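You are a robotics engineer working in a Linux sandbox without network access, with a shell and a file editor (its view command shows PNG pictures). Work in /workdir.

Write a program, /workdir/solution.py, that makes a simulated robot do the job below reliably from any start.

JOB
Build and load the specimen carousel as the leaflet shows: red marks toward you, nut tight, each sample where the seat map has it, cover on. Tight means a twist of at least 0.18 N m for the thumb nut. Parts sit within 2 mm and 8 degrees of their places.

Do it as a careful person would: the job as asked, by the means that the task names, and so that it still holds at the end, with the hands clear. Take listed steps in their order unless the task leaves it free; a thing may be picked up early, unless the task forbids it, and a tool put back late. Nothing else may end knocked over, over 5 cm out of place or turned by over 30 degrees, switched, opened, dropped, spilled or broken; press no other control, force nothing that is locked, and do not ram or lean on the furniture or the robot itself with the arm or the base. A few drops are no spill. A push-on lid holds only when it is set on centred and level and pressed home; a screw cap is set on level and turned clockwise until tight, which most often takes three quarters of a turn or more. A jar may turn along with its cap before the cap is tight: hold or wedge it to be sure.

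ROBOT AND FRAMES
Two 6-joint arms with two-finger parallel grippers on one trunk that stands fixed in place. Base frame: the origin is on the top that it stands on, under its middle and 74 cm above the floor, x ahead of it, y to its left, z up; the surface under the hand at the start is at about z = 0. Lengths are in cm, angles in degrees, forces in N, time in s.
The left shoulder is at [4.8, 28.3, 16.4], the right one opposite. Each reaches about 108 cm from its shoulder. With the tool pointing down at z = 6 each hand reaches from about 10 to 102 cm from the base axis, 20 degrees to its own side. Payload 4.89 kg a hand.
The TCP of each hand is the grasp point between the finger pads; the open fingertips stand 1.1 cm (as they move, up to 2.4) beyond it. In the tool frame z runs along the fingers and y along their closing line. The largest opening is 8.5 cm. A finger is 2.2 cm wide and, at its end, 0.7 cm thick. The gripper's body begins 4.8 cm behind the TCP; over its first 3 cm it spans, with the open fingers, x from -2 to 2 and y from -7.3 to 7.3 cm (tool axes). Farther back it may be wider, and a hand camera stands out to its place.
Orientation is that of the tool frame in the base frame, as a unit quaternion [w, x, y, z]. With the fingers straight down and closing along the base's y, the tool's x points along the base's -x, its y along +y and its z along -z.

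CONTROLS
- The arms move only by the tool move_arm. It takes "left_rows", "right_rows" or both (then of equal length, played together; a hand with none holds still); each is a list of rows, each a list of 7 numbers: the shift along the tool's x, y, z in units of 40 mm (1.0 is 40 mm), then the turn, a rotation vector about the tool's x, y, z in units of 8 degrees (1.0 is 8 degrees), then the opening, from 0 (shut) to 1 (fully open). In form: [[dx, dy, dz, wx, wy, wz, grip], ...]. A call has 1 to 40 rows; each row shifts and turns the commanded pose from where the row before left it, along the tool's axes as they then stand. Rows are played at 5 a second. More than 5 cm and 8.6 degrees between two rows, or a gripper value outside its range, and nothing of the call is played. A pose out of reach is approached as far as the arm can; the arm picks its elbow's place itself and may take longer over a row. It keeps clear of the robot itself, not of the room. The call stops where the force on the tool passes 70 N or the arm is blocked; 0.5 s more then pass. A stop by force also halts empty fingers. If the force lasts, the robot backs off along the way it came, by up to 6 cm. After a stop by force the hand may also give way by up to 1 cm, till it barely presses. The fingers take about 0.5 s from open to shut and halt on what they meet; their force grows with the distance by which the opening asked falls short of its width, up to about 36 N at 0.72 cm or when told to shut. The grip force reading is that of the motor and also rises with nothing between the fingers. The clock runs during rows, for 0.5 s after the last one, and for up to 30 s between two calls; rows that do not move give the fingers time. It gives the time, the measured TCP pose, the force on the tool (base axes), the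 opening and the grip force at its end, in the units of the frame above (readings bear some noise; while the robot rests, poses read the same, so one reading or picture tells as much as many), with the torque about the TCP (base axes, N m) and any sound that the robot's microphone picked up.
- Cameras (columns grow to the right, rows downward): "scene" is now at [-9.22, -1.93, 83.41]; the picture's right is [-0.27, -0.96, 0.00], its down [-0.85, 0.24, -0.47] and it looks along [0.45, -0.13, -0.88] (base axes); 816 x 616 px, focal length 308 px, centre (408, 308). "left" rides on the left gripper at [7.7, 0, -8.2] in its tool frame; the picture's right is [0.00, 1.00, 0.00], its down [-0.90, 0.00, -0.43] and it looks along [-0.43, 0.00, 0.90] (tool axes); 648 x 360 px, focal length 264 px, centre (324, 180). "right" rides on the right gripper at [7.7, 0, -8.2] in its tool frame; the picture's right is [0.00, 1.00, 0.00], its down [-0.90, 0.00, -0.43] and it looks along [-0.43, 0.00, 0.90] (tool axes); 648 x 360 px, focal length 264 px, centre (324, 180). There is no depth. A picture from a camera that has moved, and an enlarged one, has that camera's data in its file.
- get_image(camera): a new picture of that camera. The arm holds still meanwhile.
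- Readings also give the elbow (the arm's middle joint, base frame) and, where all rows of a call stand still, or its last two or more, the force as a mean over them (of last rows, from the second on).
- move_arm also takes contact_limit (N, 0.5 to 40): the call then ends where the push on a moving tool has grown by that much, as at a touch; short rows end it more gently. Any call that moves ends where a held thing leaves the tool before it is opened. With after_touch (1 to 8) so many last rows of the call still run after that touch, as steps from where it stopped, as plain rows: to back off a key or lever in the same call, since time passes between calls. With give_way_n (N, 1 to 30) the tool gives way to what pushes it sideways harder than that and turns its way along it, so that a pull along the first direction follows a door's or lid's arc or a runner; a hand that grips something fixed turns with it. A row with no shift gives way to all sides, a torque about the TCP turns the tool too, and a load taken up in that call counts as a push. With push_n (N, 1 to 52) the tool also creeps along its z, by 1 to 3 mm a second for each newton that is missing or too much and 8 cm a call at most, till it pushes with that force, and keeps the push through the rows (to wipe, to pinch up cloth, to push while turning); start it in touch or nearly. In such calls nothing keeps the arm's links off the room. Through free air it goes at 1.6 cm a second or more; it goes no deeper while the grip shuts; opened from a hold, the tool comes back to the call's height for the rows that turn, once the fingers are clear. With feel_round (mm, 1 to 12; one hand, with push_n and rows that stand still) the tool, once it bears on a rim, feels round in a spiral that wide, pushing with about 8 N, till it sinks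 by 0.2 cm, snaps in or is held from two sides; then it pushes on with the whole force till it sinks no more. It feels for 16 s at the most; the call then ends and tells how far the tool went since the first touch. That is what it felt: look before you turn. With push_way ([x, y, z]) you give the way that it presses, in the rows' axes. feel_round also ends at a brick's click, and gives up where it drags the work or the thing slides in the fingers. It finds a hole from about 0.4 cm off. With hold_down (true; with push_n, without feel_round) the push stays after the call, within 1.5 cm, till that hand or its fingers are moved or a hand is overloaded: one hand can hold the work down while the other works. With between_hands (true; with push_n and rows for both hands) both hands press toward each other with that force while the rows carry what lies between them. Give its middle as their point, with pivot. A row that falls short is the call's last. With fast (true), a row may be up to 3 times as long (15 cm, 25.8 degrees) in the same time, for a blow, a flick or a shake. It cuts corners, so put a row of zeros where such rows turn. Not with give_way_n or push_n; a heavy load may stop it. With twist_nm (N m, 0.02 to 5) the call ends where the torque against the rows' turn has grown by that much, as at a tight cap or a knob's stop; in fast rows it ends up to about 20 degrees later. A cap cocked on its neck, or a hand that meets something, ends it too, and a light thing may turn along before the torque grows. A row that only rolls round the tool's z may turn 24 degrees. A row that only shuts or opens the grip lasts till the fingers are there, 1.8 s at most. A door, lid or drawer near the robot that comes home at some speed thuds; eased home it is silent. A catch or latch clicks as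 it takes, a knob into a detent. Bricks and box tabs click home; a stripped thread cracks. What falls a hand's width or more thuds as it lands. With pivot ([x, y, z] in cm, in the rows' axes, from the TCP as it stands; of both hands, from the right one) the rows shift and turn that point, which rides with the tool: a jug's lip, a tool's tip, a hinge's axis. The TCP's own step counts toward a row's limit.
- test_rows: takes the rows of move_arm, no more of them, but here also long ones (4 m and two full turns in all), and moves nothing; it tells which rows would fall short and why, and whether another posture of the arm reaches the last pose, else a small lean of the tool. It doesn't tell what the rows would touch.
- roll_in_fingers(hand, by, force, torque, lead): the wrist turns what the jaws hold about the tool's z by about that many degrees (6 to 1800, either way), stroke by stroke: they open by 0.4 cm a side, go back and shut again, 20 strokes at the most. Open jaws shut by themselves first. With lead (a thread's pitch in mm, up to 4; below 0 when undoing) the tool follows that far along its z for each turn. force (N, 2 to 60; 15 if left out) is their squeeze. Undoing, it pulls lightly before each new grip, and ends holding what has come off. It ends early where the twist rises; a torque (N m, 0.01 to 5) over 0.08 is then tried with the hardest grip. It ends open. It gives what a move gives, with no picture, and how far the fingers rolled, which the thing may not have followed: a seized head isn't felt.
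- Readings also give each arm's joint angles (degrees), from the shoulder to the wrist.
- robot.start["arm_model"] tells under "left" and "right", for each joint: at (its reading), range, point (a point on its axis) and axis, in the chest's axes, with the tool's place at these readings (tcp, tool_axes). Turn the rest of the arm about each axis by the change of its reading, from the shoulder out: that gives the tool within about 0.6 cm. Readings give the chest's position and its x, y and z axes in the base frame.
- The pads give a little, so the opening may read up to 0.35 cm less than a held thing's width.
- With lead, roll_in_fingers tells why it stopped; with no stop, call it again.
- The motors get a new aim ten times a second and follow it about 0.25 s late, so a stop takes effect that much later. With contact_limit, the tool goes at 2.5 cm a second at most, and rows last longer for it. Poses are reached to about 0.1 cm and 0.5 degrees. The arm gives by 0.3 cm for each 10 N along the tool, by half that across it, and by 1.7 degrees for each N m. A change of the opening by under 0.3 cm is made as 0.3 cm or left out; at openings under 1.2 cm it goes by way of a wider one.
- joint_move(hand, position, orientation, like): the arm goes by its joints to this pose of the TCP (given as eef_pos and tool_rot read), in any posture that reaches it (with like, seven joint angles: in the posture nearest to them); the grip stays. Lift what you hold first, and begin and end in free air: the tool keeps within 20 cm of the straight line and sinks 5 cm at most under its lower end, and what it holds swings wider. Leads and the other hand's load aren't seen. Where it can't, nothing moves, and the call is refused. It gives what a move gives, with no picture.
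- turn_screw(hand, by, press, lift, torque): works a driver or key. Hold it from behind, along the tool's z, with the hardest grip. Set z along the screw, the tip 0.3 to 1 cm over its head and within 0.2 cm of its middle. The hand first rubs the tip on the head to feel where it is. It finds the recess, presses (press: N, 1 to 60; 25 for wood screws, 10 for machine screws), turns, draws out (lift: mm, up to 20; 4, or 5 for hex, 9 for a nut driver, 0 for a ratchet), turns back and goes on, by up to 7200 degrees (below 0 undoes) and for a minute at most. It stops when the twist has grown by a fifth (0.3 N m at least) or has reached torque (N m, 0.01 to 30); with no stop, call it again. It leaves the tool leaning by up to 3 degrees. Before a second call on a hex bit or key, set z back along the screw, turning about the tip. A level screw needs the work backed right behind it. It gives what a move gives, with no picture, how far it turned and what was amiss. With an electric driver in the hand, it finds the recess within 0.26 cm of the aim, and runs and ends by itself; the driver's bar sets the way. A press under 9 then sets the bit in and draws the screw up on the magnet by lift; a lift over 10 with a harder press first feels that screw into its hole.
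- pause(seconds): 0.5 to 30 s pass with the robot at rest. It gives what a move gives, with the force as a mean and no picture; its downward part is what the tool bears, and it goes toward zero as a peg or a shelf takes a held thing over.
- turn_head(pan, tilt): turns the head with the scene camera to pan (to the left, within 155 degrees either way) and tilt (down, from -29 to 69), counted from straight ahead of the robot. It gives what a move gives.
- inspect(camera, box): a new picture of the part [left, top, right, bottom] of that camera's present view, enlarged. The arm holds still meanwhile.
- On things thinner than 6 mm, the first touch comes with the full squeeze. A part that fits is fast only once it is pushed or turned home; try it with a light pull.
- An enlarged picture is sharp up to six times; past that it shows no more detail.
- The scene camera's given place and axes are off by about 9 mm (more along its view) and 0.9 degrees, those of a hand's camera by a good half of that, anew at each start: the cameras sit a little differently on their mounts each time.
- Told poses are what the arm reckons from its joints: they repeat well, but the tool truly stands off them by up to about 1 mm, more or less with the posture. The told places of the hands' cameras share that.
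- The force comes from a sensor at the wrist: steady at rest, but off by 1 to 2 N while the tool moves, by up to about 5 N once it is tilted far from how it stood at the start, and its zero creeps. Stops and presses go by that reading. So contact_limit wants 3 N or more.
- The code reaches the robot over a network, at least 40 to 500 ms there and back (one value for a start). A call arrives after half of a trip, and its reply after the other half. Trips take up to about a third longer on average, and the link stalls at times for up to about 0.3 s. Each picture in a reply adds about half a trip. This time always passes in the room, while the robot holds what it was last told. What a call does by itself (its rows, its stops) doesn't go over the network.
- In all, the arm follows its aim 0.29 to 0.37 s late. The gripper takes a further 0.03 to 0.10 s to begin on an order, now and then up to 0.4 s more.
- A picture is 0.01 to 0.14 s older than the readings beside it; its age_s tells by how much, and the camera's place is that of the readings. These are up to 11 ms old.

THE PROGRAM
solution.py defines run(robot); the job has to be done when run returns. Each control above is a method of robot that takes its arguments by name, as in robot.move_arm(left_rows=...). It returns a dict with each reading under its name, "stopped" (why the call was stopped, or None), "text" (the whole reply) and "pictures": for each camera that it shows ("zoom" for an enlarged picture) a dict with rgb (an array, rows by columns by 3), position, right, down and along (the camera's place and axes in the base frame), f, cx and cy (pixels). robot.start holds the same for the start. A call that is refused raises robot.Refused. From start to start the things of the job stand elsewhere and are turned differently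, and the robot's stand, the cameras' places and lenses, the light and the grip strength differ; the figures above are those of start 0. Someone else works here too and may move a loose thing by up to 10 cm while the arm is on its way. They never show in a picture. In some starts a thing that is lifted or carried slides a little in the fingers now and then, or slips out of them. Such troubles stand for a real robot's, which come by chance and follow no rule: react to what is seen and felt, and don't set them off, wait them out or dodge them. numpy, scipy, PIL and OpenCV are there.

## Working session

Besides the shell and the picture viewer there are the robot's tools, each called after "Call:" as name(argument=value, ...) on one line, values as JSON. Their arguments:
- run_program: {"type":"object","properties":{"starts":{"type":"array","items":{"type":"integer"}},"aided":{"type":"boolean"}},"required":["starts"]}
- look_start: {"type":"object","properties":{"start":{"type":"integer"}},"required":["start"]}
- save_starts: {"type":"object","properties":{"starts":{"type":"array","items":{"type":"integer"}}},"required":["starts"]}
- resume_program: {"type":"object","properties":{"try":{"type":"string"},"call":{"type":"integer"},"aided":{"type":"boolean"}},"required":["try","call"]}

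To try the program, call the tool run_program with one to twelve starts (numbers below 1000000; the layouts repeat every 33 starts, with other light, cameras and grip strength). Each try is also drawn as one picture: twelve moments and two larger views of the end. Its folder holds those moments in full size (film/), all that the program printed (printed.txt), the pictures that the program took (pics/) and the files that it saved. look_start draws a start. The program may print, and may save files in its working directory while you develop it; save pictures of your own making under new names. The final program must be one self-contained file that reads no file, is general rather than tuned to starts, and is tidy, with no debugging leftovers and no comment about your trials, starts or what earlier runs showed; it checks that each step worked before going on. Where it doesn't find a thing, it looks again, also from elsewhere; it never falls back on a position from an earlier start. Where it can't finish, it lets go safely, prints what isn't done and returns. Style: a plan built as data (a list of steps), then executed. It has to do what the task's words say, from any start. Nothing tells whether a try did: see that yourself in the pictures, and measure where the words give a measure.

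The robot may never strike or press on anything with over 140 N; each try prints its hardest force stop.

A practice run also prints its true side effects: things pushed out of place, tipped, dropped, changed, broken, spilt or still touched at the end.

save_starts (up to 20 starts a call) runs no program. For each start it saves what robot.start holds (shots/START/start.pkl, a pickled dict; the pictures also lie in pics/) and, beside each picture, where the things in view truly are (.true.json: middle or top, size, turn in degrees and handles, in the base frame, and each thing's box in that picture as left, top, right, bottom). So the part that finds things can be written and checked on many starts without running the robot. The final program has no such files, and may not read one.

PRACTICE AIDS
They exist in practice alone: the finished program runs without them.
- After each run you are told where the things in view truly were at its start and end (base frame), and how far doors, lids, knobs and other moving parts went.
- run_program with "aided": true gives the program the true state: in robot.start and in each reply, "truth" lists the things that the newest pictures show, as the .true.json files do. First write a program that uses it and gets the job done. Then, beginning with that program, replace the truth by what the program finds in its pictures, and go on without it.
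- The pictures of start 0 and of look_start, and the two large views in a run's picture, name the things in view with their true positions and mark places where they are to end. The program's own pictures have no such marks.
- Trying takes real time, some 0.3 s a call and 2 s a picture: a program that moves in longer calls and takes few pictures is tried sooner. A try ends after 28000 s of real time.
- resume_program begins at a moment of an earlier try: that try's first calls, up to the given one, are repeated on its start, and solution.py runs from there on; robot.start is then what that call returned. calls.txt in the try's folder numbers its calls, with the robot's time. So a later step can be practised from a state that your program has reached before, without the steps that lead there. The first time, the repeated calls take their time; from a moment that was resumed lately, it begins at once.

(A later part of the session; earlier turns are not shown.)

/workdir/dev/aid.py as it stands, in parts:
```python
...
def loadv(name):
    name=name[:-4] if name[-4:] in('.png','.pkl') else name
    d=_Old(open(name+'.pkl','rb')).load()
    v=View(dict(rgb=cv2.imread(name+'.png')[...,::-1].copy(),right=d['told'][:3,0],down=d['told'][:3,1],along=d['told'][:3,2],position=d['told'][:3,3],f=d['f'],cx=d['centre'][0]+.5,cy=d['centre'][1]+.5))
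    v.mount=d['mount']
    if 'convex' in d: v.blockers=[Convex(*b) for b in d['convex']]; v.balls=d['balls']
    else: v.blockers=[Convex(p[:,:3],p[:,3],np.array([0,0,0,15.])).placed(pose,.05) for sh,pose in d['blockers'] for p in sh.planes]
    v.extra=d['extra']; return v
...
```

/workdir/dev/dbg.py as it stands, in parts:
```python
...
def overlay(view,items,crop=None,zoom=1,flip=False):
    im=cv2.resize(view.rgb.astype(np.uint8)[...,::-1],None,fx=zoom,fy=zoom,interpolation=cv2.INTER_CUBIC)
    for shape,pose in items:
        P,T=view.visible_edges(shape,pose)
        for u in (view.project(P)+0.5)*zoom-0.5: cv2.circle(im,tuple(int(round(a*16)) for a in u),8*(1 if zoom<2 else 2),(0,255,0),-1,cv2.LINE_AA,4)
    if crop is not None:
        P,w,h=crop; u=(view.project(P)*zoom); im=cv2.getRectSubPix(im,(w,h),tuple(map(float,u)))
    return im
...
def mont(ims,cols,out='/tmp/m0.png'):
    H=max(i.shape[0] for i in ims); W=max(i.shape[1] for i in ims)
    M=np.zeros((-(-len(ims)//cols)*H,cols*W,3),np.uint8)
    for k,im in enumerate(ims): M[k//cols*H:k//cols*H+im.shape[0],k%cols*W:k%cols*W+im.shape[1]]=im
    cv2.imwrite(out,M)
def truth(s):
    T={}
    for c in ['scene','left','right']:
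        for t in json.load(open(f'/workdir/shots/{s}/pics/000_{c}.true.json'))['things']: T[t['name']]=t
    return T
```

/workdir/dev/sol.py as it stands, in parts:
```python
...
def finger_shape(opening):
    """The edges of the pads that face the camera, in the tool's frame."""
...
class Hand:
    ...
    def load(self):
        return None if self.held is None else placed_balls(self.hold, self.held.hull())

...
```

```bash
cd /workdir && cat solution.py && cat dev/aid.py dev/dbg.py dev/build.py dev/fake.py dev/t7.py && ls runs && ls runs/022_start0 && df -h /workdir && free -g
```

```text
import sys; sys.path.insert(0,'/workdir/dev')
from aid import *
class Spy:
    def __init__(s,r): s.r=r; s.T={}; s.start=r.start; s.note(r.start)
    def note(s,x):
        for t in x.get('truth') or []: s.T[t['name']+(str(round(t['centre'][0])) if t['name']=='leaflet' else '')]=t
        return x
    def __getattr__(s,n): return lambda **k: s.note(getattr(s.r,n)(**k))
def run(robot):
    robot=Spy(robot); C=Cell(robot); C.debug={}
    S=survey(C)
    side=lambda v:[h.side for h in C.hands if v.mount is h.mount]
    for i,s in enumerate(S):
        for j,v in enumerate(s.views): savev(v,f's{i}_{j}',extra=side(v))
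    for k,(views,fv,w,pose,st) in C.debug.items():
        for j,v in enumerate(views): savev(v,f'c{k}_{j}',extra=st)
        savev(fv,f'f{k}',extra=(w,pose))
    pickle.dump([C.where[k] for k in (STAND,*BOARDS)],open('fixed.pkl','wb'))
    pickle.dump(robot.T,open('truth.pkl','wb'))
    for n,t in list(robot.T.items()):
        k=kind_of(t)
        if k and k.is_sample and (t['tilt']>5 or t['foot_top_z'][0]>.5):
            P=grid(t['centre'],(1.3,1.3),1.3,t['centre'][2]).reshape(-1,3); taken=[]
            for j in range(2):
                h=C.face(P,22,None,taken); v=C.look_at(h,P,.8); taken.append(v.eye); savev(v,f'near_{n.split()[0]}_{j}',extra=side(v))
"""helpers for aided experiments (run inside the sim)"""
import sys; sys.path.insert(0,'/workdir/dev')
from sol import *
import json,pickle,time
np.set_printoptions(suppress=True,precision=3,linewidth=170)
NAMES={'stage':SHUTTLE,'height':SLEEVE,'stub':TURRET,'thumb':NUT,'dust':COVER,'beam':SAMPLES[0],**{k.name:k for k in SAMPLES[1:]}}
def kind_of(t):
    return RACK if 'stor' in t['name'] else NAMES.get(t['name'].split()[0])
def truth_poses(things):
    out={}
    for t in things:
        k=kind_of(t)
        if k: out[k]=upright([*t['centre'][:2],t['foot_top_z'][0]],t['yaw']+90)
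    return out
def savev(view,name,items=(),extra=None):
    im=view.rgb.astype(np.uint8)[...,::-1].copy(); cv2.imwrite(name+'.png',im)
    pickle.dump(dict(told=view.told,mount=view.mount,f=view.f,centre=view.centre,convex=[(b.normals,b.offsets,b.ball) for b in view.blockers],balls=view.balls,extra=extra),open(name+'.pkl','wb'))
    if items:
        for shape,pose in items:
            P,T=view.visible_edges(shape,pose)
            for u in view.project(P): cv2.circle(im,tuple(int(round(a*16)) for a in u),12,(0,255,0),-1,cv2.LINE_AA,4)
        cv2.imwrite(name+'_o.png',im)
class _Old(pickle.Unpickler):
    def find_class(s,m,n):
        return type('S',(),{}) if n=='Shape' else super().find_class(m,n)
def loadv(name):
    name=name[:-4] if name[-4:] in('.png','.pkl') else name
    d=_Old(open(name+'.pkl','rb')).load()
    v=View(dict(rgb=cv2.imread(name+'.png')[...,::-1].copy(),right=d['told'][:3,0],down=d['told'][:3,1],along=d['told'][:3,2],position=d['told'][:3,3],f=d['f'],cx=d['centre'][0]+.5,cy=d['centre'][1]+.5))
    v.mount=d['mount']
    if 'convex' in d: v.blockers=[Convex(*b) for b in d['convex']]; v.balls=d['balls']
    else: v.blockers=[Convex(p[:,:3],p[:,3],np.array([0,0,0,15.])).placed(pose,.05) for sh,pose in d['blockers'] for p in sh.planes]
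    v.extra=d['extra']; return v
def show(p): return f"{p[:3,3]} yaw {yaw_of(p):.1f} tilt {tilt_of(p):.1f}"
import sys,json,glob,pickle
sys.path.insert(0,'/workdir/dev')
import build; open('/workdir/dev/sol.py','w').write(build.source())
from aid import *
np.set_printoptions(suppress=True,precision=3,linewidth=170)
def loadpic(f):
    f=f[:-4] if f.endswith('.png') else f
    d=json.load(open(f+'.json')); d['rgb']=cv2.imread(f+'.png')[...,::-1]; return d
def overlay(view,items,crop=None,zoom=1,flip=False):
    im=cv2.resize(view.rgb.astype(np.uint8)[...,::-1],None,fx=zoom,fy=zoom,interpolation=cv2.INTER_CUBIC)
    for shape,pose in items:
        P,T=view.visible_edges(shape,pose)
        for u in (view.project(P)+0.5)*zoom-0.5: cv2.circle(im,tuple(int(round(a*16)) for a in u),8*(1 if zoom<2 else 2),(0,255,0),-1,cv2.LINE_AA,4)
    if crop is not None:
        P,w,h=crop; u=(view.project(P)*zoom); im=cv2.getRectSubPix(im,(w,h),tuple(map(float,u)))
    return im
def label(im,t):
    im=im.copy(); cv2.putText(im,t,(3,13),0,0.42,(0,0,0),3); cv2.putText(im,t,(3,13),0,0.42,(255,255,0),1); return im
def mont(ims,cols,out='/tmp/m0.png'):
    H=max(i.shape[0] for i in ims); W=max(i.shape[1] for i in ims)
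    M=np.zeros((-(-len(ims)//cols)*H,cols*W,3),np.uint8)
    for k,im in enumerate(ims): M[k//cols*H:k//cols*H+im.shape[0],k%cols*W:k%cols*W+im.shape[1]]=im
    cv2.imwrite(out,M)
def truth(s):
    T={}
    for c in ['scene','left','right']:
        for t in json.load(open(f'/workdir/shots/{s}/pics/000_{c}.true.json'))['things']: T[t['name']]=t
    return T
import glob,sys
def source(): return '\n\n'.join(open(f).read().rstrip()+'\n' for f in sorted(glob.glob('/workdir/src/*.py')))
if __name__=='__main__':
    s=source(); open('/workdir/dev/sol.py','w').write(s)
    if len(sys.argv)>1: open('/workdir/solution.py','w').write(s)
from dbg import *
class Fake:
    class Refused(Exception): pass
    def __init__(s,n):
        s.start=pickle.load(open(f'/workdir/shots/{n}/start.pkl','rb')); s.st={k:v for k,v in s.start.items() if k!='pictures'}; s.rows=0
    def move_arm(s,**k):
        for side in ('left','right'):
            if side+'_rows' not in k: continue
            p=pose_of(s.st[side+'_eef_pos'],Rotation.from_quat(np.roll(s.st[side+'_tool_rot'],-1)).as_matrix())
            for r in k[side+'_rows']:
                assert np.linalg.norm(r[:3])*4<=5 and np.linalg.norm(r[3:6])*8<=8.6,r
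                p=p@pose_of(np.array(r[:3])*4,turn(np.array(r[3:6])*8)); s.rows+=1
            s.st[side+'_eef_pos']=p[:3,3]; s.st[side+'_tool_rot']=np.roll(Rotation.from_matrix(p[:3,:3]).as_quat(),1); s.st[side+'_width']=r[6]*8.5
            j=joints_for(side,p); assert j is not None,(side,show(p)); s.st[side+'_joint angles']=np.insert(j,2,0)
        return dict(s.st)
    def test_rows(s,**k): return {}
    def inspect(s,camera,box): return {'pictures':{'zoom':s.start['pictures'][camera]}}
from dbg import *
ims=[]
def card(b):
    s=Shape(.5); d=b.top*math.tan(math.radians(b.lean)); f,w=-b.half[0],b.half[1]
    c=[[f,-w,0.1],[f,w,0.1],[f+d,w,b.top],[f+d,-w,b.top]]
    for a,e in zip(c,c[1:]+c[:1]): s.line(a,e)
    return s
if __name__=='__main__':
  for s in (3,4,13,23):
    V=[[loadv(f'/workdir/runs/019_start{s}/out_{side}')] for side in ('left','right')]
    t=time.time(); cells=grid((50,0),(45,40),.5)
    st,sc=find_block([Sighting(v,cells[::8,::8]) for v in V],cells,blue,STAND_HALF,1,1.0); st=upright(st[:3,3],wrap(yaw_of(st),180)+(180 if st[0,3]>50 else 0))
    S=[Sighting(v,work_area(st,3)) for v in V]
    B=find_boards(S,st); print(show(st),sc,[x.table for x in S])
    for b,p in B.items(): print(s,'  ',show(p))
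    print(time.time()-t)
    ims+=[overlay(v[0],[(card(b),p) for b,p in B.items()]) for v in V]
  mont(ims,2)
002_start1
004_start0
005_start0
006_start0
007_start0
008_start0
009_start0
010_start0
011_start0
012_start0
013_start0
013_start9
014_start0
015_start0
016_start0
017_start0
018_start0
019_start13
019_start23
019_start3
019_start4
020_start0
020_start3
021_start1
021_start10
021_start11
021_start13
021_start14
021_start16
021_start20
021_start23
021_start4
021_start6
021_start7
021_start9
022_start0
022_start12
022_start15
022_start17
022_start18
022_start19
022_start2
022_start3
022_start5
022_start7
022_start8
023_start21
023_start22
023_start24
023_start25
023_start26
023_start27
023_start28
023_start29
023_start30
023_start31
023_start32
calls.txt
cleft_0.pkl
cleft_0.png
cleft_1.pkl
cleft_1.png
cleft_2.pkl
cleft_2.png
cleft_3.pkl
cleft_3.png
cright_0.pkl
cright_0.png
cright_1.pkl
cright_1.png
cright_2.pkl
cright_2.png
cright_3.pkl
cright_3.png
film
film.png
fixed.pkl
fleft.pkl
fleft.png
fright.pkl
fright.png
pics
printed.txt
s0_0.pkl
s0_0.png
s0_1.pkl
s0_1.png
s0_2.pkl
s0_2.png
s0_3.pkl
s0_3.png
s0_4.pkl
s0_4.png
s0_5.pkl
s0_5.png
s1_0.pkl
s1_0.png
s1_1.pkl
s1_1.png
s1_2.pkl
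s1_2.png
s1_3.pkl
s1_3.png
s1_4.pkl
s1_4.png
s1_5.pkl
s1_5.png
s2_0.pkl
s2_0.png
s2_1.pkl
s2_1.png
s2_2.pkl
s2_2.png
s2_3.pkl
s2_3.png
s2_4.pkl
s2_4.png
s2_5.pkl
s2_5.png
s2_6.pkl
s2_6.png
s2_7.pkl
s2_7.png
s3_0.pkl
s3_0.png
s3_1.pkl
s3_1.png
s3_2.pkl
s3_2.png
s3_3.pkl
s3_3.png
s3_4.pkl
s3_4.png
s3_5.pkl
s3_5.png
s3_6.pkl
s3_6.png
s3_7.pkl
s3_7.png
s3_8.pkl
s3_8.png
solution.py
truth.pkl
Filesystem      Size  Used Avail Use% Mounted on
/dev/vda        252G  2.9G   79G   4% /
               total        used        free      shared  buff/cache   available
Mem:               3           0           3           0           0           3
Swap:              0           0           0
```

View /workdir/start0/pics/000_scene.png

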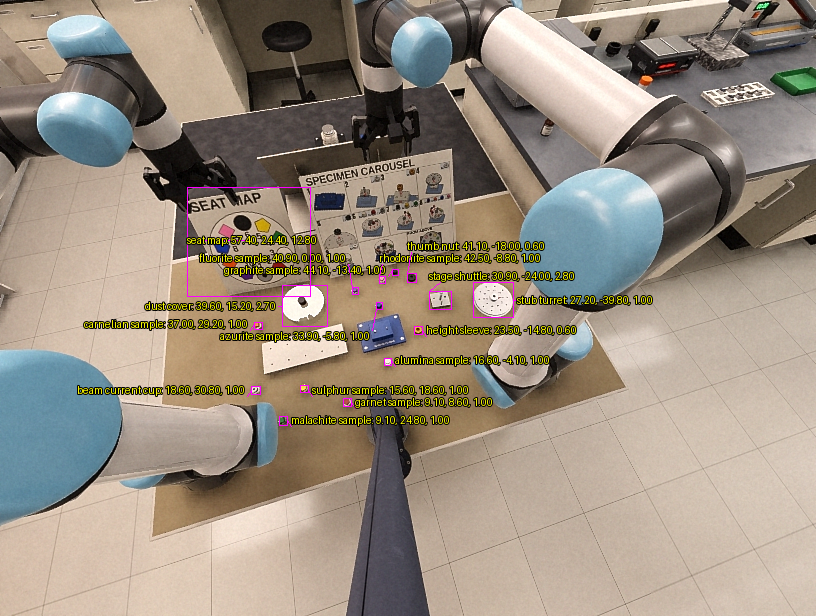

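```bash
cd /workdir && cat > dev/data.py <<'EOF'
from dbg import *
import os
def folder(s): return [d for d in sorted(glob.glob(f'/workdir/runs/02[123]_start{s}')) if os.path.exists(d+'/truth.pkl')][-1]
def things(s): return pickle.load(open(folder(s)+'/truth.pkl','rb'))
def tiles(s,i): return [loadv(f) for f in sorted(glob.glob(f'{folder(s)}/s{i}_*.pkl'))]
def standviews(s,side): return [loadv(f'{folder(s)}/c{side}_{j}') for j in range(4)]
def fingerview(s,side): return loadv(f'{folder(s)}/f{side}')
def fixed(s): return pickle.load(open(folder(s)+'/fixed.pkl','rb'))
EOF
cat > /tmp/a.py <<'EOF'
import sys; sys.path.insert(0,'/workdir/dev')
from data import *
T=things(0)
for n,t in T.items(): print(n,t)
ims=[]
for side in ('right','left'):
    for v in standviews(0,side)[1:]: ims.append(v.rgb[...,::-1])
    v=fingerview(0,side); ims.append(overlay(v,[(finger_shape(v.extra[0]),v.extra[1])]))
mont(ims,2)
EOF
python3 /tmp/a.py
```

```text
stage shuttle {'name': 'stage shuttle', 'centre': [30.9, -24.0, 2.8], 'size': [5.4, 4.6, 5.5], 'yaw': 84.0, 'tilt': 0, 'foot_top_z': [0.0, 5.5]}
height sleeve {'name': 'height sleeve', 'centre': [23.5, -14.8, 0.6], 'size': [2.2, 2.1, 1.2], 'yaw': -154.0, 'tilt': 0, 'foot_top_z': [0.0, 1.2]}
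stub turret {'name': 'stub turret', 'centre': [27.2, -39.8, 1.0], 'size': [12.1, 12.1, 2.0], 'yaw': -11.0, 'tilt': 0, 'foot_top_z': [0.0, 2.0]}
beam current cup {'name': 'beam current cup', 'centre': [18.6, 30.8, 1.0], 'size': [1.9, 1.9, 2.0], 'yaw': 172.0, 'tilt': 0, 'foot_top_z': [0.0, 2.1]}
garnet sample {'name': 'garnet sample', 'centre': [9.1, 8.6, 1.0], 'size': [1.9, 1.9, 2.0], 'yaw': 59.0, 'tilt': 0, 'foot_top_z': [0.0, 2.1]}
alumina sample {'name': 'alumina sample', 'centre': [16.6, -4.1, 1.0], 'size': [1.9, 1.9, 2.0], 'yaw': 29.0, 'tilt': 0, 'foot_top_z': [0.0, 2.1]}
malachite sample {'name': 'malachite sample', 'centre': [9.1, 24.8, 1.0], 'size': [1.9, 1.9, 2.0], 'yaw': 47.0, 'tilt': 0, 'foot_top_z': [0.0, 2.1]}
sulphur sample {'name': 'sulphur sample', 'centre': [15.6, 18.6, 1.0], 'size': [1.9, 1.9, 2.0], 'yaw': 151.0, 'tilt': 0, 'foot_top_z': [0.0, 2.1]}
graphite sample {'name': 'graphite sample', 'centre': [44.1, -13.4, 1.0], 'size': [1.9, 1.9, 2.0], 'yaw': -17.0, 'tilt': 0, 'foot_top_z': [0.0, 2.1]}
rhodonite sample {'name': 'rhodonite sample', 'centre': [42.5, -8.8, 1.0], 'size': [1.9, 1.9, 2.0], 'yaw': -91.0, 'tilt': 0, 'foot_top_z': [0.0, 2.1]}
azurite sample {'name': 'azurite sample', 'centre': [33.9, -5.8, 1.0], 'size': [1.9, 1.9, 2.0], 'yaw': -110.0, 'tilt': 0, 'foot_top_z': [0.0, 2.1]}
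carnelian sample {'name': 'carnelian sample', 'centre': [37.0, 29.2, 1.0], 'size': [1.9, 1.9, 2.0], 'yaw': -49.0, 'tilt': 0, 'foot_top_z': [0.0, 2.1]}
fluorite sample {'name': 'fluorite sample', 'centre': [40.9, 0.0, 1.0], 'size': [1.9, 1.9, 2.0], 'yaw': 97.0, 'tilt': 0, 'foot_top_z': [0.0, 2.1]}
dust cover {'name': 'dust cover', 'centre': [39.6, 15.2, 2.7], 'size': [12.0, 12.0, 5.4], 'yaw': -87.0, 'tilt': 0, 'foot_top_z': [0.0, 5.4]}
thumb nut {'name': 'thumb nut', 'centre': [41.1, -18.0, 0.6], 'size': [2.6, 2.5, 1.2], 'yaw': 47.0, 'tilt': 0, 'foot_top_z': [0.0, 1.2]}
seat map {'name': 'seat map', 'centre': [57.4, 24.4, 12.8], 'size': [24.0, 16.4, 25.7], 'yaw': -93.0, 'tilt': 0, 'foot_top_z': [0.0, 25.7]}
leaflet57 {'name': 'leaflet', 'centre': [57.4, -14.5, 13.3], 'size': [42.0, 19.3, 26.5], 'yaw': -90.0, 'tilt': 0, 'foot_top_z': [0.0, 26.5]}
stub storage block {'name': 'stub storage block', 'centre': [26.5, 17.0, 0.8], 'size': [22.4, 8.8, 1.6], 'yaw': -90.0, 'tilt': 0, 'foot_top_z': [0.0, 1.6]}
```

View /tmp/m0.png

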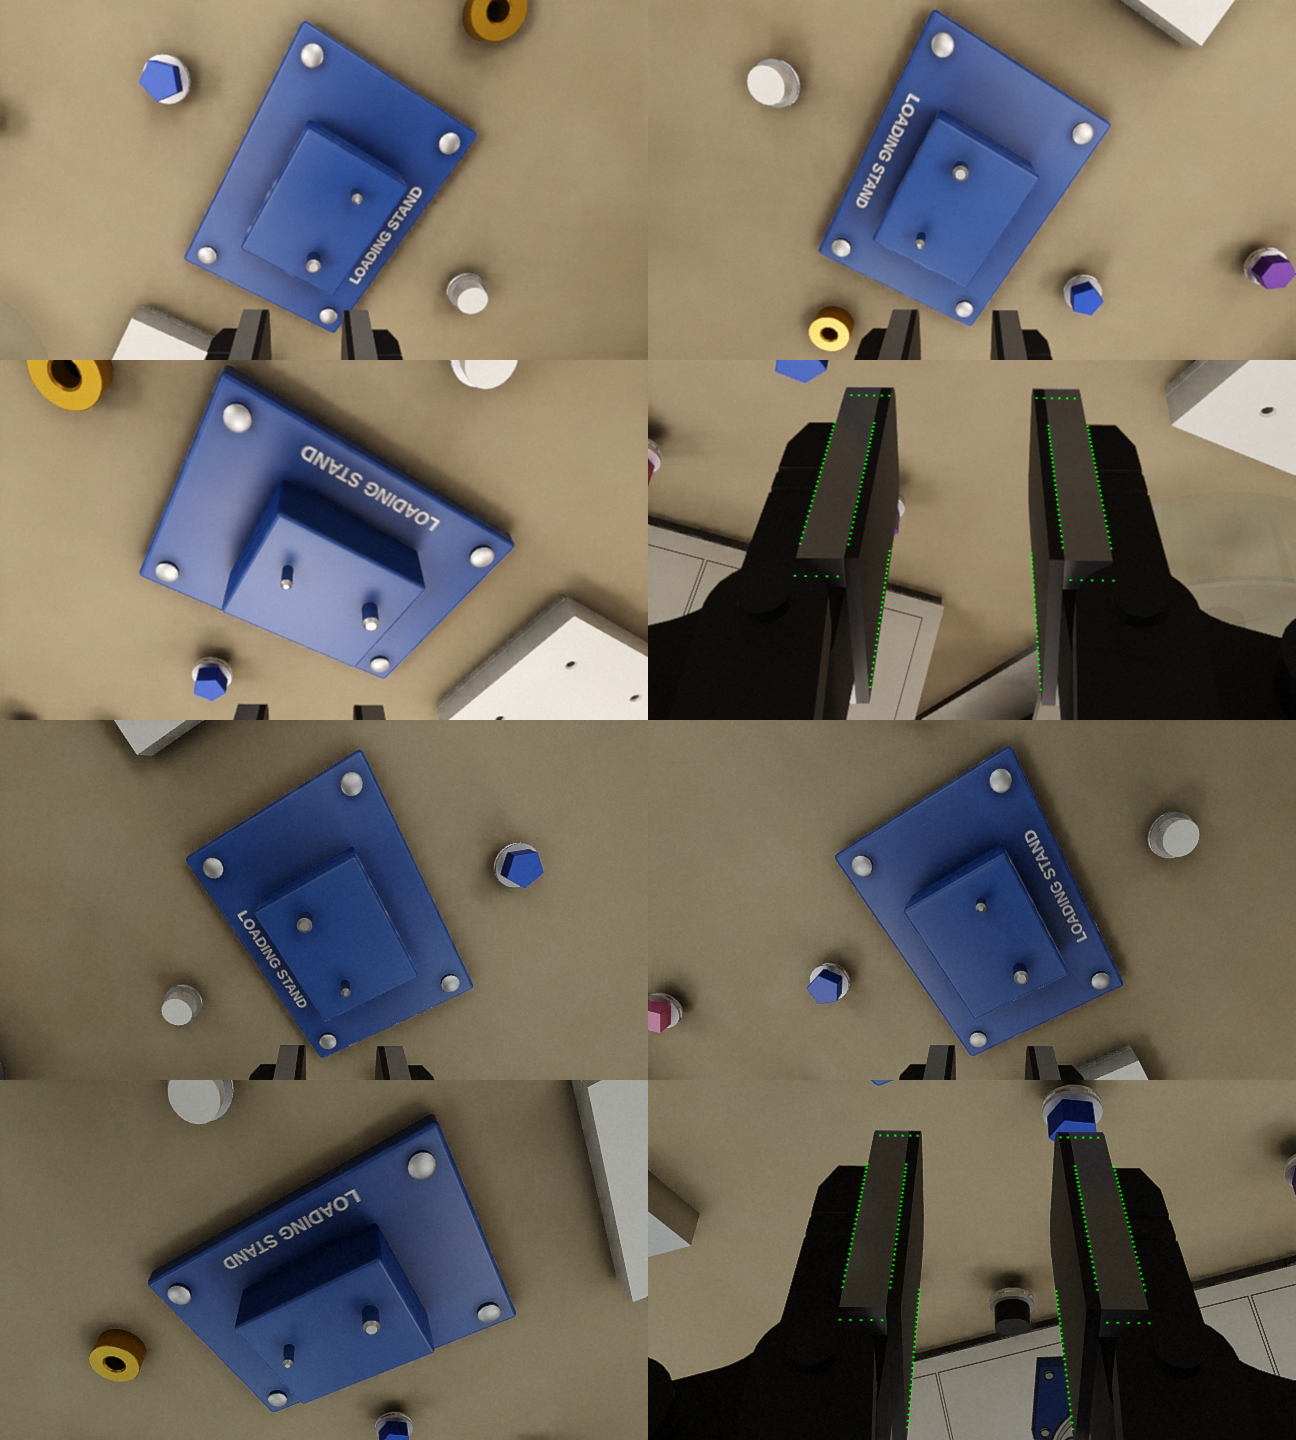

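```bash
cd /workdir && cat dev/bundle.py dev/m2.py dev/exp1.py
```

```text
from dbg import *
def bundle(p,items,mounts,reach=0.3,fixed=(),free_mount=True,n=16,fine=0.02,quiet=False):
    """items: list of dict(name,make,views,pose,free(6 sigmas)); view.key names its mount; view.rel -> pose is in tool frame"""
    names=[k for k in p if k not in fixed]; p=dict(p); N=len(names); keys=list(mounts); M=N+6*len(keys)+6*len(items)
    class Rec(dict):
        def __getitem__(s,k): s.used.add(k); return dict.__getitem__(s,k)
    for it in range(n):
        span=max(fine,reach*0.75**it); A=np.zeros((M,M)); b=np.zeros(M)
        for gi,g in enumerate(items):
            q=Rec(p); q.used=set(); sh=g['make'](q); pose=g['pose']
            sd={k:g['make']({**p,nm:p[nm]+1e-5}) for k,nm in enumerate(names) if nm in q.used}
            for v in g['views']:
                v.mount=mounts[v.key]
                eye=place(inverse(pose),v.eye); P,T=sh.edges(eye)
                Pw,Tw=place(pose,P),T@pose[:3,:3].T; ok=~sh.hides(P,eye)&v.shows(Pw)
                if ok.sum()<5: continue
                px=max(2,span*v.scale(pose[:3,3])); nr,off,st=v.match(Pw[ok],Tw[ok],px); sp=px/2.5
                w=np.sqrt(st)/(1+(off/(1.3*sp))**2)/sp*g.get('w',1); S=v.slopes(Pw[ok],nr)*w[:,None]; J=np.zeros((ok.sum(),M))
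                for k,s2 in sd.items():
                    P2=s2.edges(eye)[0]
                    if P2.shape==P.shape: J[:,k]=np.sum(S*(((P2-P)/1e-5)[ok]@pose[:3,:3].T),1)
                o=N+6*len(keys)+6*gi; J[:,o:o+3]=S; J[:,o+3:o+6]=np.cross(Pw[ok]-pose[:3,3],S); ax=v.pose[:3,:3]
                o=N+6*keys.index(v.key); J[:,o:o+6]=-np.c_[S@ax,np.cross(Pw[ok]-v.eye,S)@ax]
                A+=J.T@J; b+=J.T@(off*w)
        pr=np.r_[[0.05]*N,([.5]*3+[.01]*3 if free_mount else [1e-7]*6)*len(keys),np.ravel([g.get('free',[1,1,1e-7,1e-7,1e-7,.1]) for g in items])]
        d=np.linalg.solve(A+np.diag(1/pr**2),b)
        for k,nm in enumerate(names): p[nm]+=d[k]
        for k,key in enumerate(keys):
            e=d[N+6*k:N+6*k+6]; mounts[key]=mounts[key]@pose_of(e[:3],turn(np.degrees(e[3:])))
        for gi,g in enumerate(items):
            o=N+6*len(keys)+6*gi; e=d[o:o+6]; g['pose']=pose_of(g['pose'][:3,3]+e[:3],turn(np.degrees(e[3:]))@g['pose'][:3,:3])
    if quiet: return p
    print(' '.join(f'{k}={x:.3f}' for k,x in p.items() if k in names))
    for k,m in mounts.items(): print(k,m[:3,3],turn_vector(m[:3,:3]))
    for g in items: print(' ',g['name'],g['pose'][:3,3],round(yaw_of(g['pose']),2),round(tilt_of(g['pose']),1),[round(agreement([v],g['make'](p),g['pose']),2) for v in g['views']])
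    return p
from bundle import *
D='/workdir/runs/007_start0/'
mounts=pickle.load(open('/tmp/mounts.pkl','rb'))
def views(n,ks=None):
    out=[]
    for f in sorted(glob.glob(D+n+'_*png')):
        if ks is not None and int(f[-5]) not in ks: continue
        key=f.split('_')[-2]; v=View(loadpic(f),mounts[key]); v.key=key; out.append(v)
    return out
def stand(p):
    s=Shape(0.2).prism(rectangle(p['bx'],p['by']),0,p['bh'],foot=False).prism(rectangle(p['kx'],p['ky']),p['bh'],p['kh'])
    for x in (-1,1):
        for y in (-1,1): s.ring(p['sr'],p['sz'],(x*p['sx'],y*p['sy']))
    s.barrel(p['r1'],p['kh'],p['ph']-p['c'],(p['px'],p['py']),foot=False).barrel(p['r2'],p['kh'],p['ph']-p['c'],(p['px'],-p['py']),foot=False)
    return s.ring(p['t1'],p['ph'],(p['px'],p['py'])).ring(p['t2'],p['ph'],(p['px'],-p['py']))
def shuttle(p):
    s=Shape(0.12).prism(rectangle(p['hx'],p['hy'],(p['ho'],0)),0,p['hh'],foot=False)
    s.ring(p['h1'],p['hh'],(p['hpx'],p['hpy'])).ring(p['h2'],p['hh'],(p['hpx'],-p['hpy']))
    s.barrel(p['pr'],p['hh'],p['pt']-.15,foot=False,top=False).ring(p['ptr'],p['pt'])
    return s.barrel(p['ir'],p['hh'],p['it']-.15,(p['ix'],0),foot=False,top=False).ring(p['itr'],p['it'],(p['ix'],0))
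def turret(p):
    s=Shape(0.2).barrel(p['fr'],0,p['fh'],foot=False).barrel(p['tr'],p['fh'],p['th']).barrel(p['ur'],p['th'],p['uh'])
    for a in circle(p['seat'],10): s.ring(p['seatr'],p['th'],a)
    return s.ring(p['uhole'],p['uh']).ring(p['ihole'],p['th'],(p['tix'],0))
def sleeve(p): return Shape(.08).barrel(p['slr'],0,p['slh'],foot=False).ring(p['slc'],p['slh'])
def nut(p): return Shape(.08).barrel(p['nr'],0,p['nh']-.1,foot=False,top=False).ring(p['ntr'],p['nh']).ring(p['nc'],p['nh'])
def sample(n,name):
    def make(p):
        s=Shape(.07).barrel(p['pin'],0,p['d0'],top=False).barrel(p['dr'],p['d0'],p['d1'])
        return s.prism(circle(p['c'+name],n),p['d1'],p['top']) if n else s.barrel(p['c'+name],p['d1'],p['top'])
    return make
def cover(p): return Shape(.15).barrel(p['kr'],p['ch'],p['kt']-.15).ring(p['ktr'],p['kt']).ring(p['cr'],p['ch']).ring(p['cr'],0)
def block(p):
    s=Shape(.3).prism(rectangle(p['wx'],p['wy']),0,p['wh'],foot=False)
    for x in (-1,1):
        for y in range(-2,3): s.ring(p['whr'],p['wh'],(x*p['whx'],y*p['why']))
    return s
p=dict(bx=4.42,by=6.03,bh=1,kx=2.33,ky=2.97,kh=3.45,sr=.45,sz=1.2,sx=3.5,sy=5.2,r1=.3,r2=.2,ph=4.35,c=.12,px=-.6,py=1.7,t1=.18,t2=.08,
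 hx=2.3,hy=2.7,ho=0,hh=1.5,h1=.34,h2=.24,hpx=-.6,hpy=1.7,pr=.4,pt=5.5,ptr=.3,ir=.2,it=3.8,ix=1.8,itr=.08,
 fr=6.05,fh=.2,tr=5.7,th=.8,ur=1.2,uh=2.0,seat=4.5,seatr=.2,uhole=.43,ihole=.25,tix=1.8,slr=1.08,slh=1.2,slc=.5,nr=1.28,nh=1.2,ntr=1.2,nc=.42,
 pin=.16,d0=.8,d1=1.15,dr=.95,top=2.05,kr=1,ch=3.8,kt=5.4,ktr=.85,cr=6,wx=4.4,wy=11.2,wh=1.6,whr=.2,whx=2.2,why=4.4)
T={n.split()[0]:t for n,t in truth(0).items()}
def tp(n,o=0): return upright(T[n]['centre'][:2]+[0],T[n]['yaw']+o)
items=[dict(name='stand',make=stand,views=views('stand_right',range(4))+views('stand_left') if 0 else [v for i,v in enumerate(views('stand')) if i<9],pose=upright([25.5,-4.5,0])),
 dict(name='shuttle',make=shuttle,views=views('stage'),pose=tp('stage',90)),dict(name='turret',make=turret,views=views('stub'),pose=tp('stub',90)),
 dict(name='sleeve',make=sleeve,views=views('height',range(3)),pose=tp('height')),dict(name='nut',make=nut,views=views('thumb'),pose=tp('thumb')),
 dict(name='cover',make=cover,views=views('dust'),pose=tp('dust')),dict(name='block',make=block,views=views('block'),pose=upright([26.5,17,0]))]
for n,k,ks in [('azurite',5,range(4)),('alumina',0,range(4)),('graphite',0,None),('rhodonite',4,None),('fluorite',6,None),('sulphur',5,(0,1)),('beam',0,(0,1)),('garnet',6,(0,1))]:
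    p['c'+n]=.82 if k else .72; items.append(dict(name=n,make=sample(k,n),views=views(n,ks),pose=tp(n,0 if k==6 else 90)))
for g in items[1:]: g['pose']=fit(g['views'],g['make'](p),g['pose'],0.2)
p.update(whx=2.3,why=4.5,seat=4.4,hh=1.4)
def finger(w,tip):
    def make(p):
        s=Shape(.1); z=tip+p['fz']
        for sg in (-1,1):
            y0=sg*(w/2+p['fy']); y1=sg*(w/2+p['ft']); ys=sg*(w/2+p['fs'])
            s.line([-p['fx'],y0,z-3.5],[-p['fx'],y0,z-.8]) if w>1 else 0
            s.line([-.5,y0,z],[.5,y0,z]) if w>3 else 0
            s.line([p['fcx'],y0,z-p['fcz']],[p['fcx'],y1,z-p['fcz']])
            s.line([p['fx'],y1,z-3.5],[p['fx'],y1,z-.8]).line([p['fx'],ys,z-3.5],[p['fx'],ys,z-.8]).line([p['fx'],ys,z-p['fl']],[p['fx'],y1,z-p['fl']])
        return s
    return make
p.update(fz=0,fy=0,ft=.75,fs=.13,fx=1.1,fcx=.85,fcz=.1,fl=3.75)
NOM=pose_of([7.7,0,-8.185],np.array([[0,1,0],[-.9027,0,-.4302],[-.4302,0,.9027]]).T)
FI=[]
for g,w,tip in [('g100',8.53,1.12),('g70',6.01,1.88),('g50',4.2,2.24),('g35',3.0,2.36),('g25',2.12,2.42),('closed',0,2.42)]:
    v=View(loadpic('/workdir/runs/006_start0/'+g),mounts['right']); v.key='right'
    FI.append(dict(name=g,make=finger(w,tip),views=[v],pose=v.told@inverse(NOM),free=[1e-7]*6,w=.5))
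p=bundle(p,items+FI,mounts,0.15,n=14,fixed='whx why wh pt uh kt fx fcx'.split())
mont([overlay(g['views'][0],[(g['make'](p),g['pose'])],(place(g['pose'],[0,0,0]),900,380),3 if g['name']!='closed' else 1) for g in FI[::2]+FI[-1:]],2,'/tmp/m1.png')

pickle.dump((p,mounts),open('/tmp/dims.pkl','wb'))
ims=[overlay(g['views'][k],[(g['make'](p),g['pose'])]) for g in items[1:7] for k in [1]]
ims+=[overlay(g['views'][-1 if g['name'] in('azurite','alumina') else 1],[(g['make'](p),g['pose'])],(g['pose'][:3,3]+UP,648,360),2) for g in items[7:13]]
mont(ims,3)
import sys; sys.path.insert(0,'/workdir/dev')
from aid import *
def setup(robot):
    C=Cell(robot); mounts=pickle.load(open('/workdir/dev/dims.pkl','rb'))[1]
    NOM=pose_of([7.7,0,-8.185],Rotation.from_matrix(np.array([[0,1,0],[-.9027,0,-.4302],[-.4302,0,.9027]]).T).as_matrix())
    for h in C.hands: h.mount=mounts[h.side]; h.camera=NOM
    C.where=truth_poses(robot.start['truth']); C.where[STAND]=upright([25.45,-4.5,0]); C.where[RACK]=upright([26.5,17,0])
    C.fixed+=board(dict(centre=[57.4,-14.5],size=[42,19.2],yaw=-90))+board(dict(centre=[57.4,24.4],size=[24,16.4],yaw=-93))
    return C
def meas(h,name,kind,guess,reach=.4):
    v=h.look_at(place(guess,kind.hull()[:,:3]),.5)
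    sw=(0.01,0.01,30 if kind.period else .01)
    p=fit([v],kind.shape,guess,reach,swing=sw); q=fit([v],kind.shape,p,.06,shift=(1,1,.3),swing=sw); r=fit([v],kind.shape,p,.06,shift=(1,1,.3),swing=(5,5,sw[2]))
    savev(v,name,[(kind.shape,q)],dict(tool=h.pose,pose=p))
    print('  ',name,show(q),'dz %.2f'%(q[2,3]-p[2,3]),'ag %.2f'%agreement([v],kind.shape,q),'intool',(inverse(h.pose)@q)[:3,3],'tilt %.1f'%tilt_of(r))
    return q
def st(h,n): print('  ',n,h.pose[:3,3],'F',h.force,'w',h.width,(h.stopped or '')[:15])
def do(robot,C,h,kind,yaw,tip,width,target,entry,off,pyaw=None,offsets=(),feel=None):
    W=C.where; g=pose_of(UP*(tip+finger_length(width)),tool_down(yaw)); n=kind.name.split()[0]
    while True:
        h.opening=width+1.2; h.held=None
        C.travel(h,lifted(W[kind]@g,max(5,kind.height-tip+1)),[W[kind]@g])
        T=truth_poses(robot.get_image(camera=h.side)['truth'])
        if kind in T and gap(T[kind][:3,3],W[kind][:3,3])>.3: W[kind]=T[kind]; print('moved',show(T[kind])); continue
        p=meas(h,n+'_pick',kind,W[kind]); W.pop(kind)
        h.move(p@g); h.set_opening(0); st(h,'shut'); h.held=kind; h.hold=inverse(h.pose)@p
        h.move(lifted(h.pose,2))
        seat=kind.seat if pyaw is None else kind.seat@upright([0,0,0],pyaw-yaw)
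        above=lifted(W[STAND]@seat@inverse(h.hold),entry+1.2)
        try: C.travel(h,above@pose_of([-off,0,0]),[above]); break
        except Trouble as e: print(e,h.stopped); W[kind]=p
    h.hold=inverse(h.pose)@meas(h,n+'_hold',kind,h.pose@h.hold,.2)
    tp=meas(h,n+'_target',target,W[target],.3)
    seat=tp@inverse(target.seat if target.seat is not None else np.eye(4))@seat
    goal=seat@inverse(h.hold)
    if off: h.move(lifted(goal,entry+1.2))
    for o in [*offsets,*([feel] if feel else [(0,0)])]:
        G=goal@pose_of([*o,0])
        h.move(lifted(G,entry+.6)); h.move(lifted(G,entry+.25)); m0=(inverse(goal)@h.pose)[:3,3]
        h.move(lifted(G,-.3),shift=.3,contact_limit=10); print('   try',o,m0[:2],'->',(inverse(goal)@h.pose)[:3,3],h.force,(h.stopped or '')[:15])
        if o in offsets: h.move(lifted(h.pose,entry+.6-(h.pose[2,3]-goal[2,3])))
    if feel:
        r=h.send([[0,0,0,0,0,0,0]]*2,push_n=15,feel_round=4); print(r['text'][:330].replace('\n','|'),r['text'][-250:]); print('   felt',(inverse(goal)@h.pose)[:3,3],h.force)
    meas(h,n+'_in',kind,h.pose@h.hold,.2)
    W[kind]=seat
def release(C,h,kind,width):
    h.set_opening(width+.7); h.held=None; h.move(lifted(h.pose,3)); C.where[kind]=meas(h,kind.name.split()[0]+'_done',kind,C.where[kind],.2)
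```

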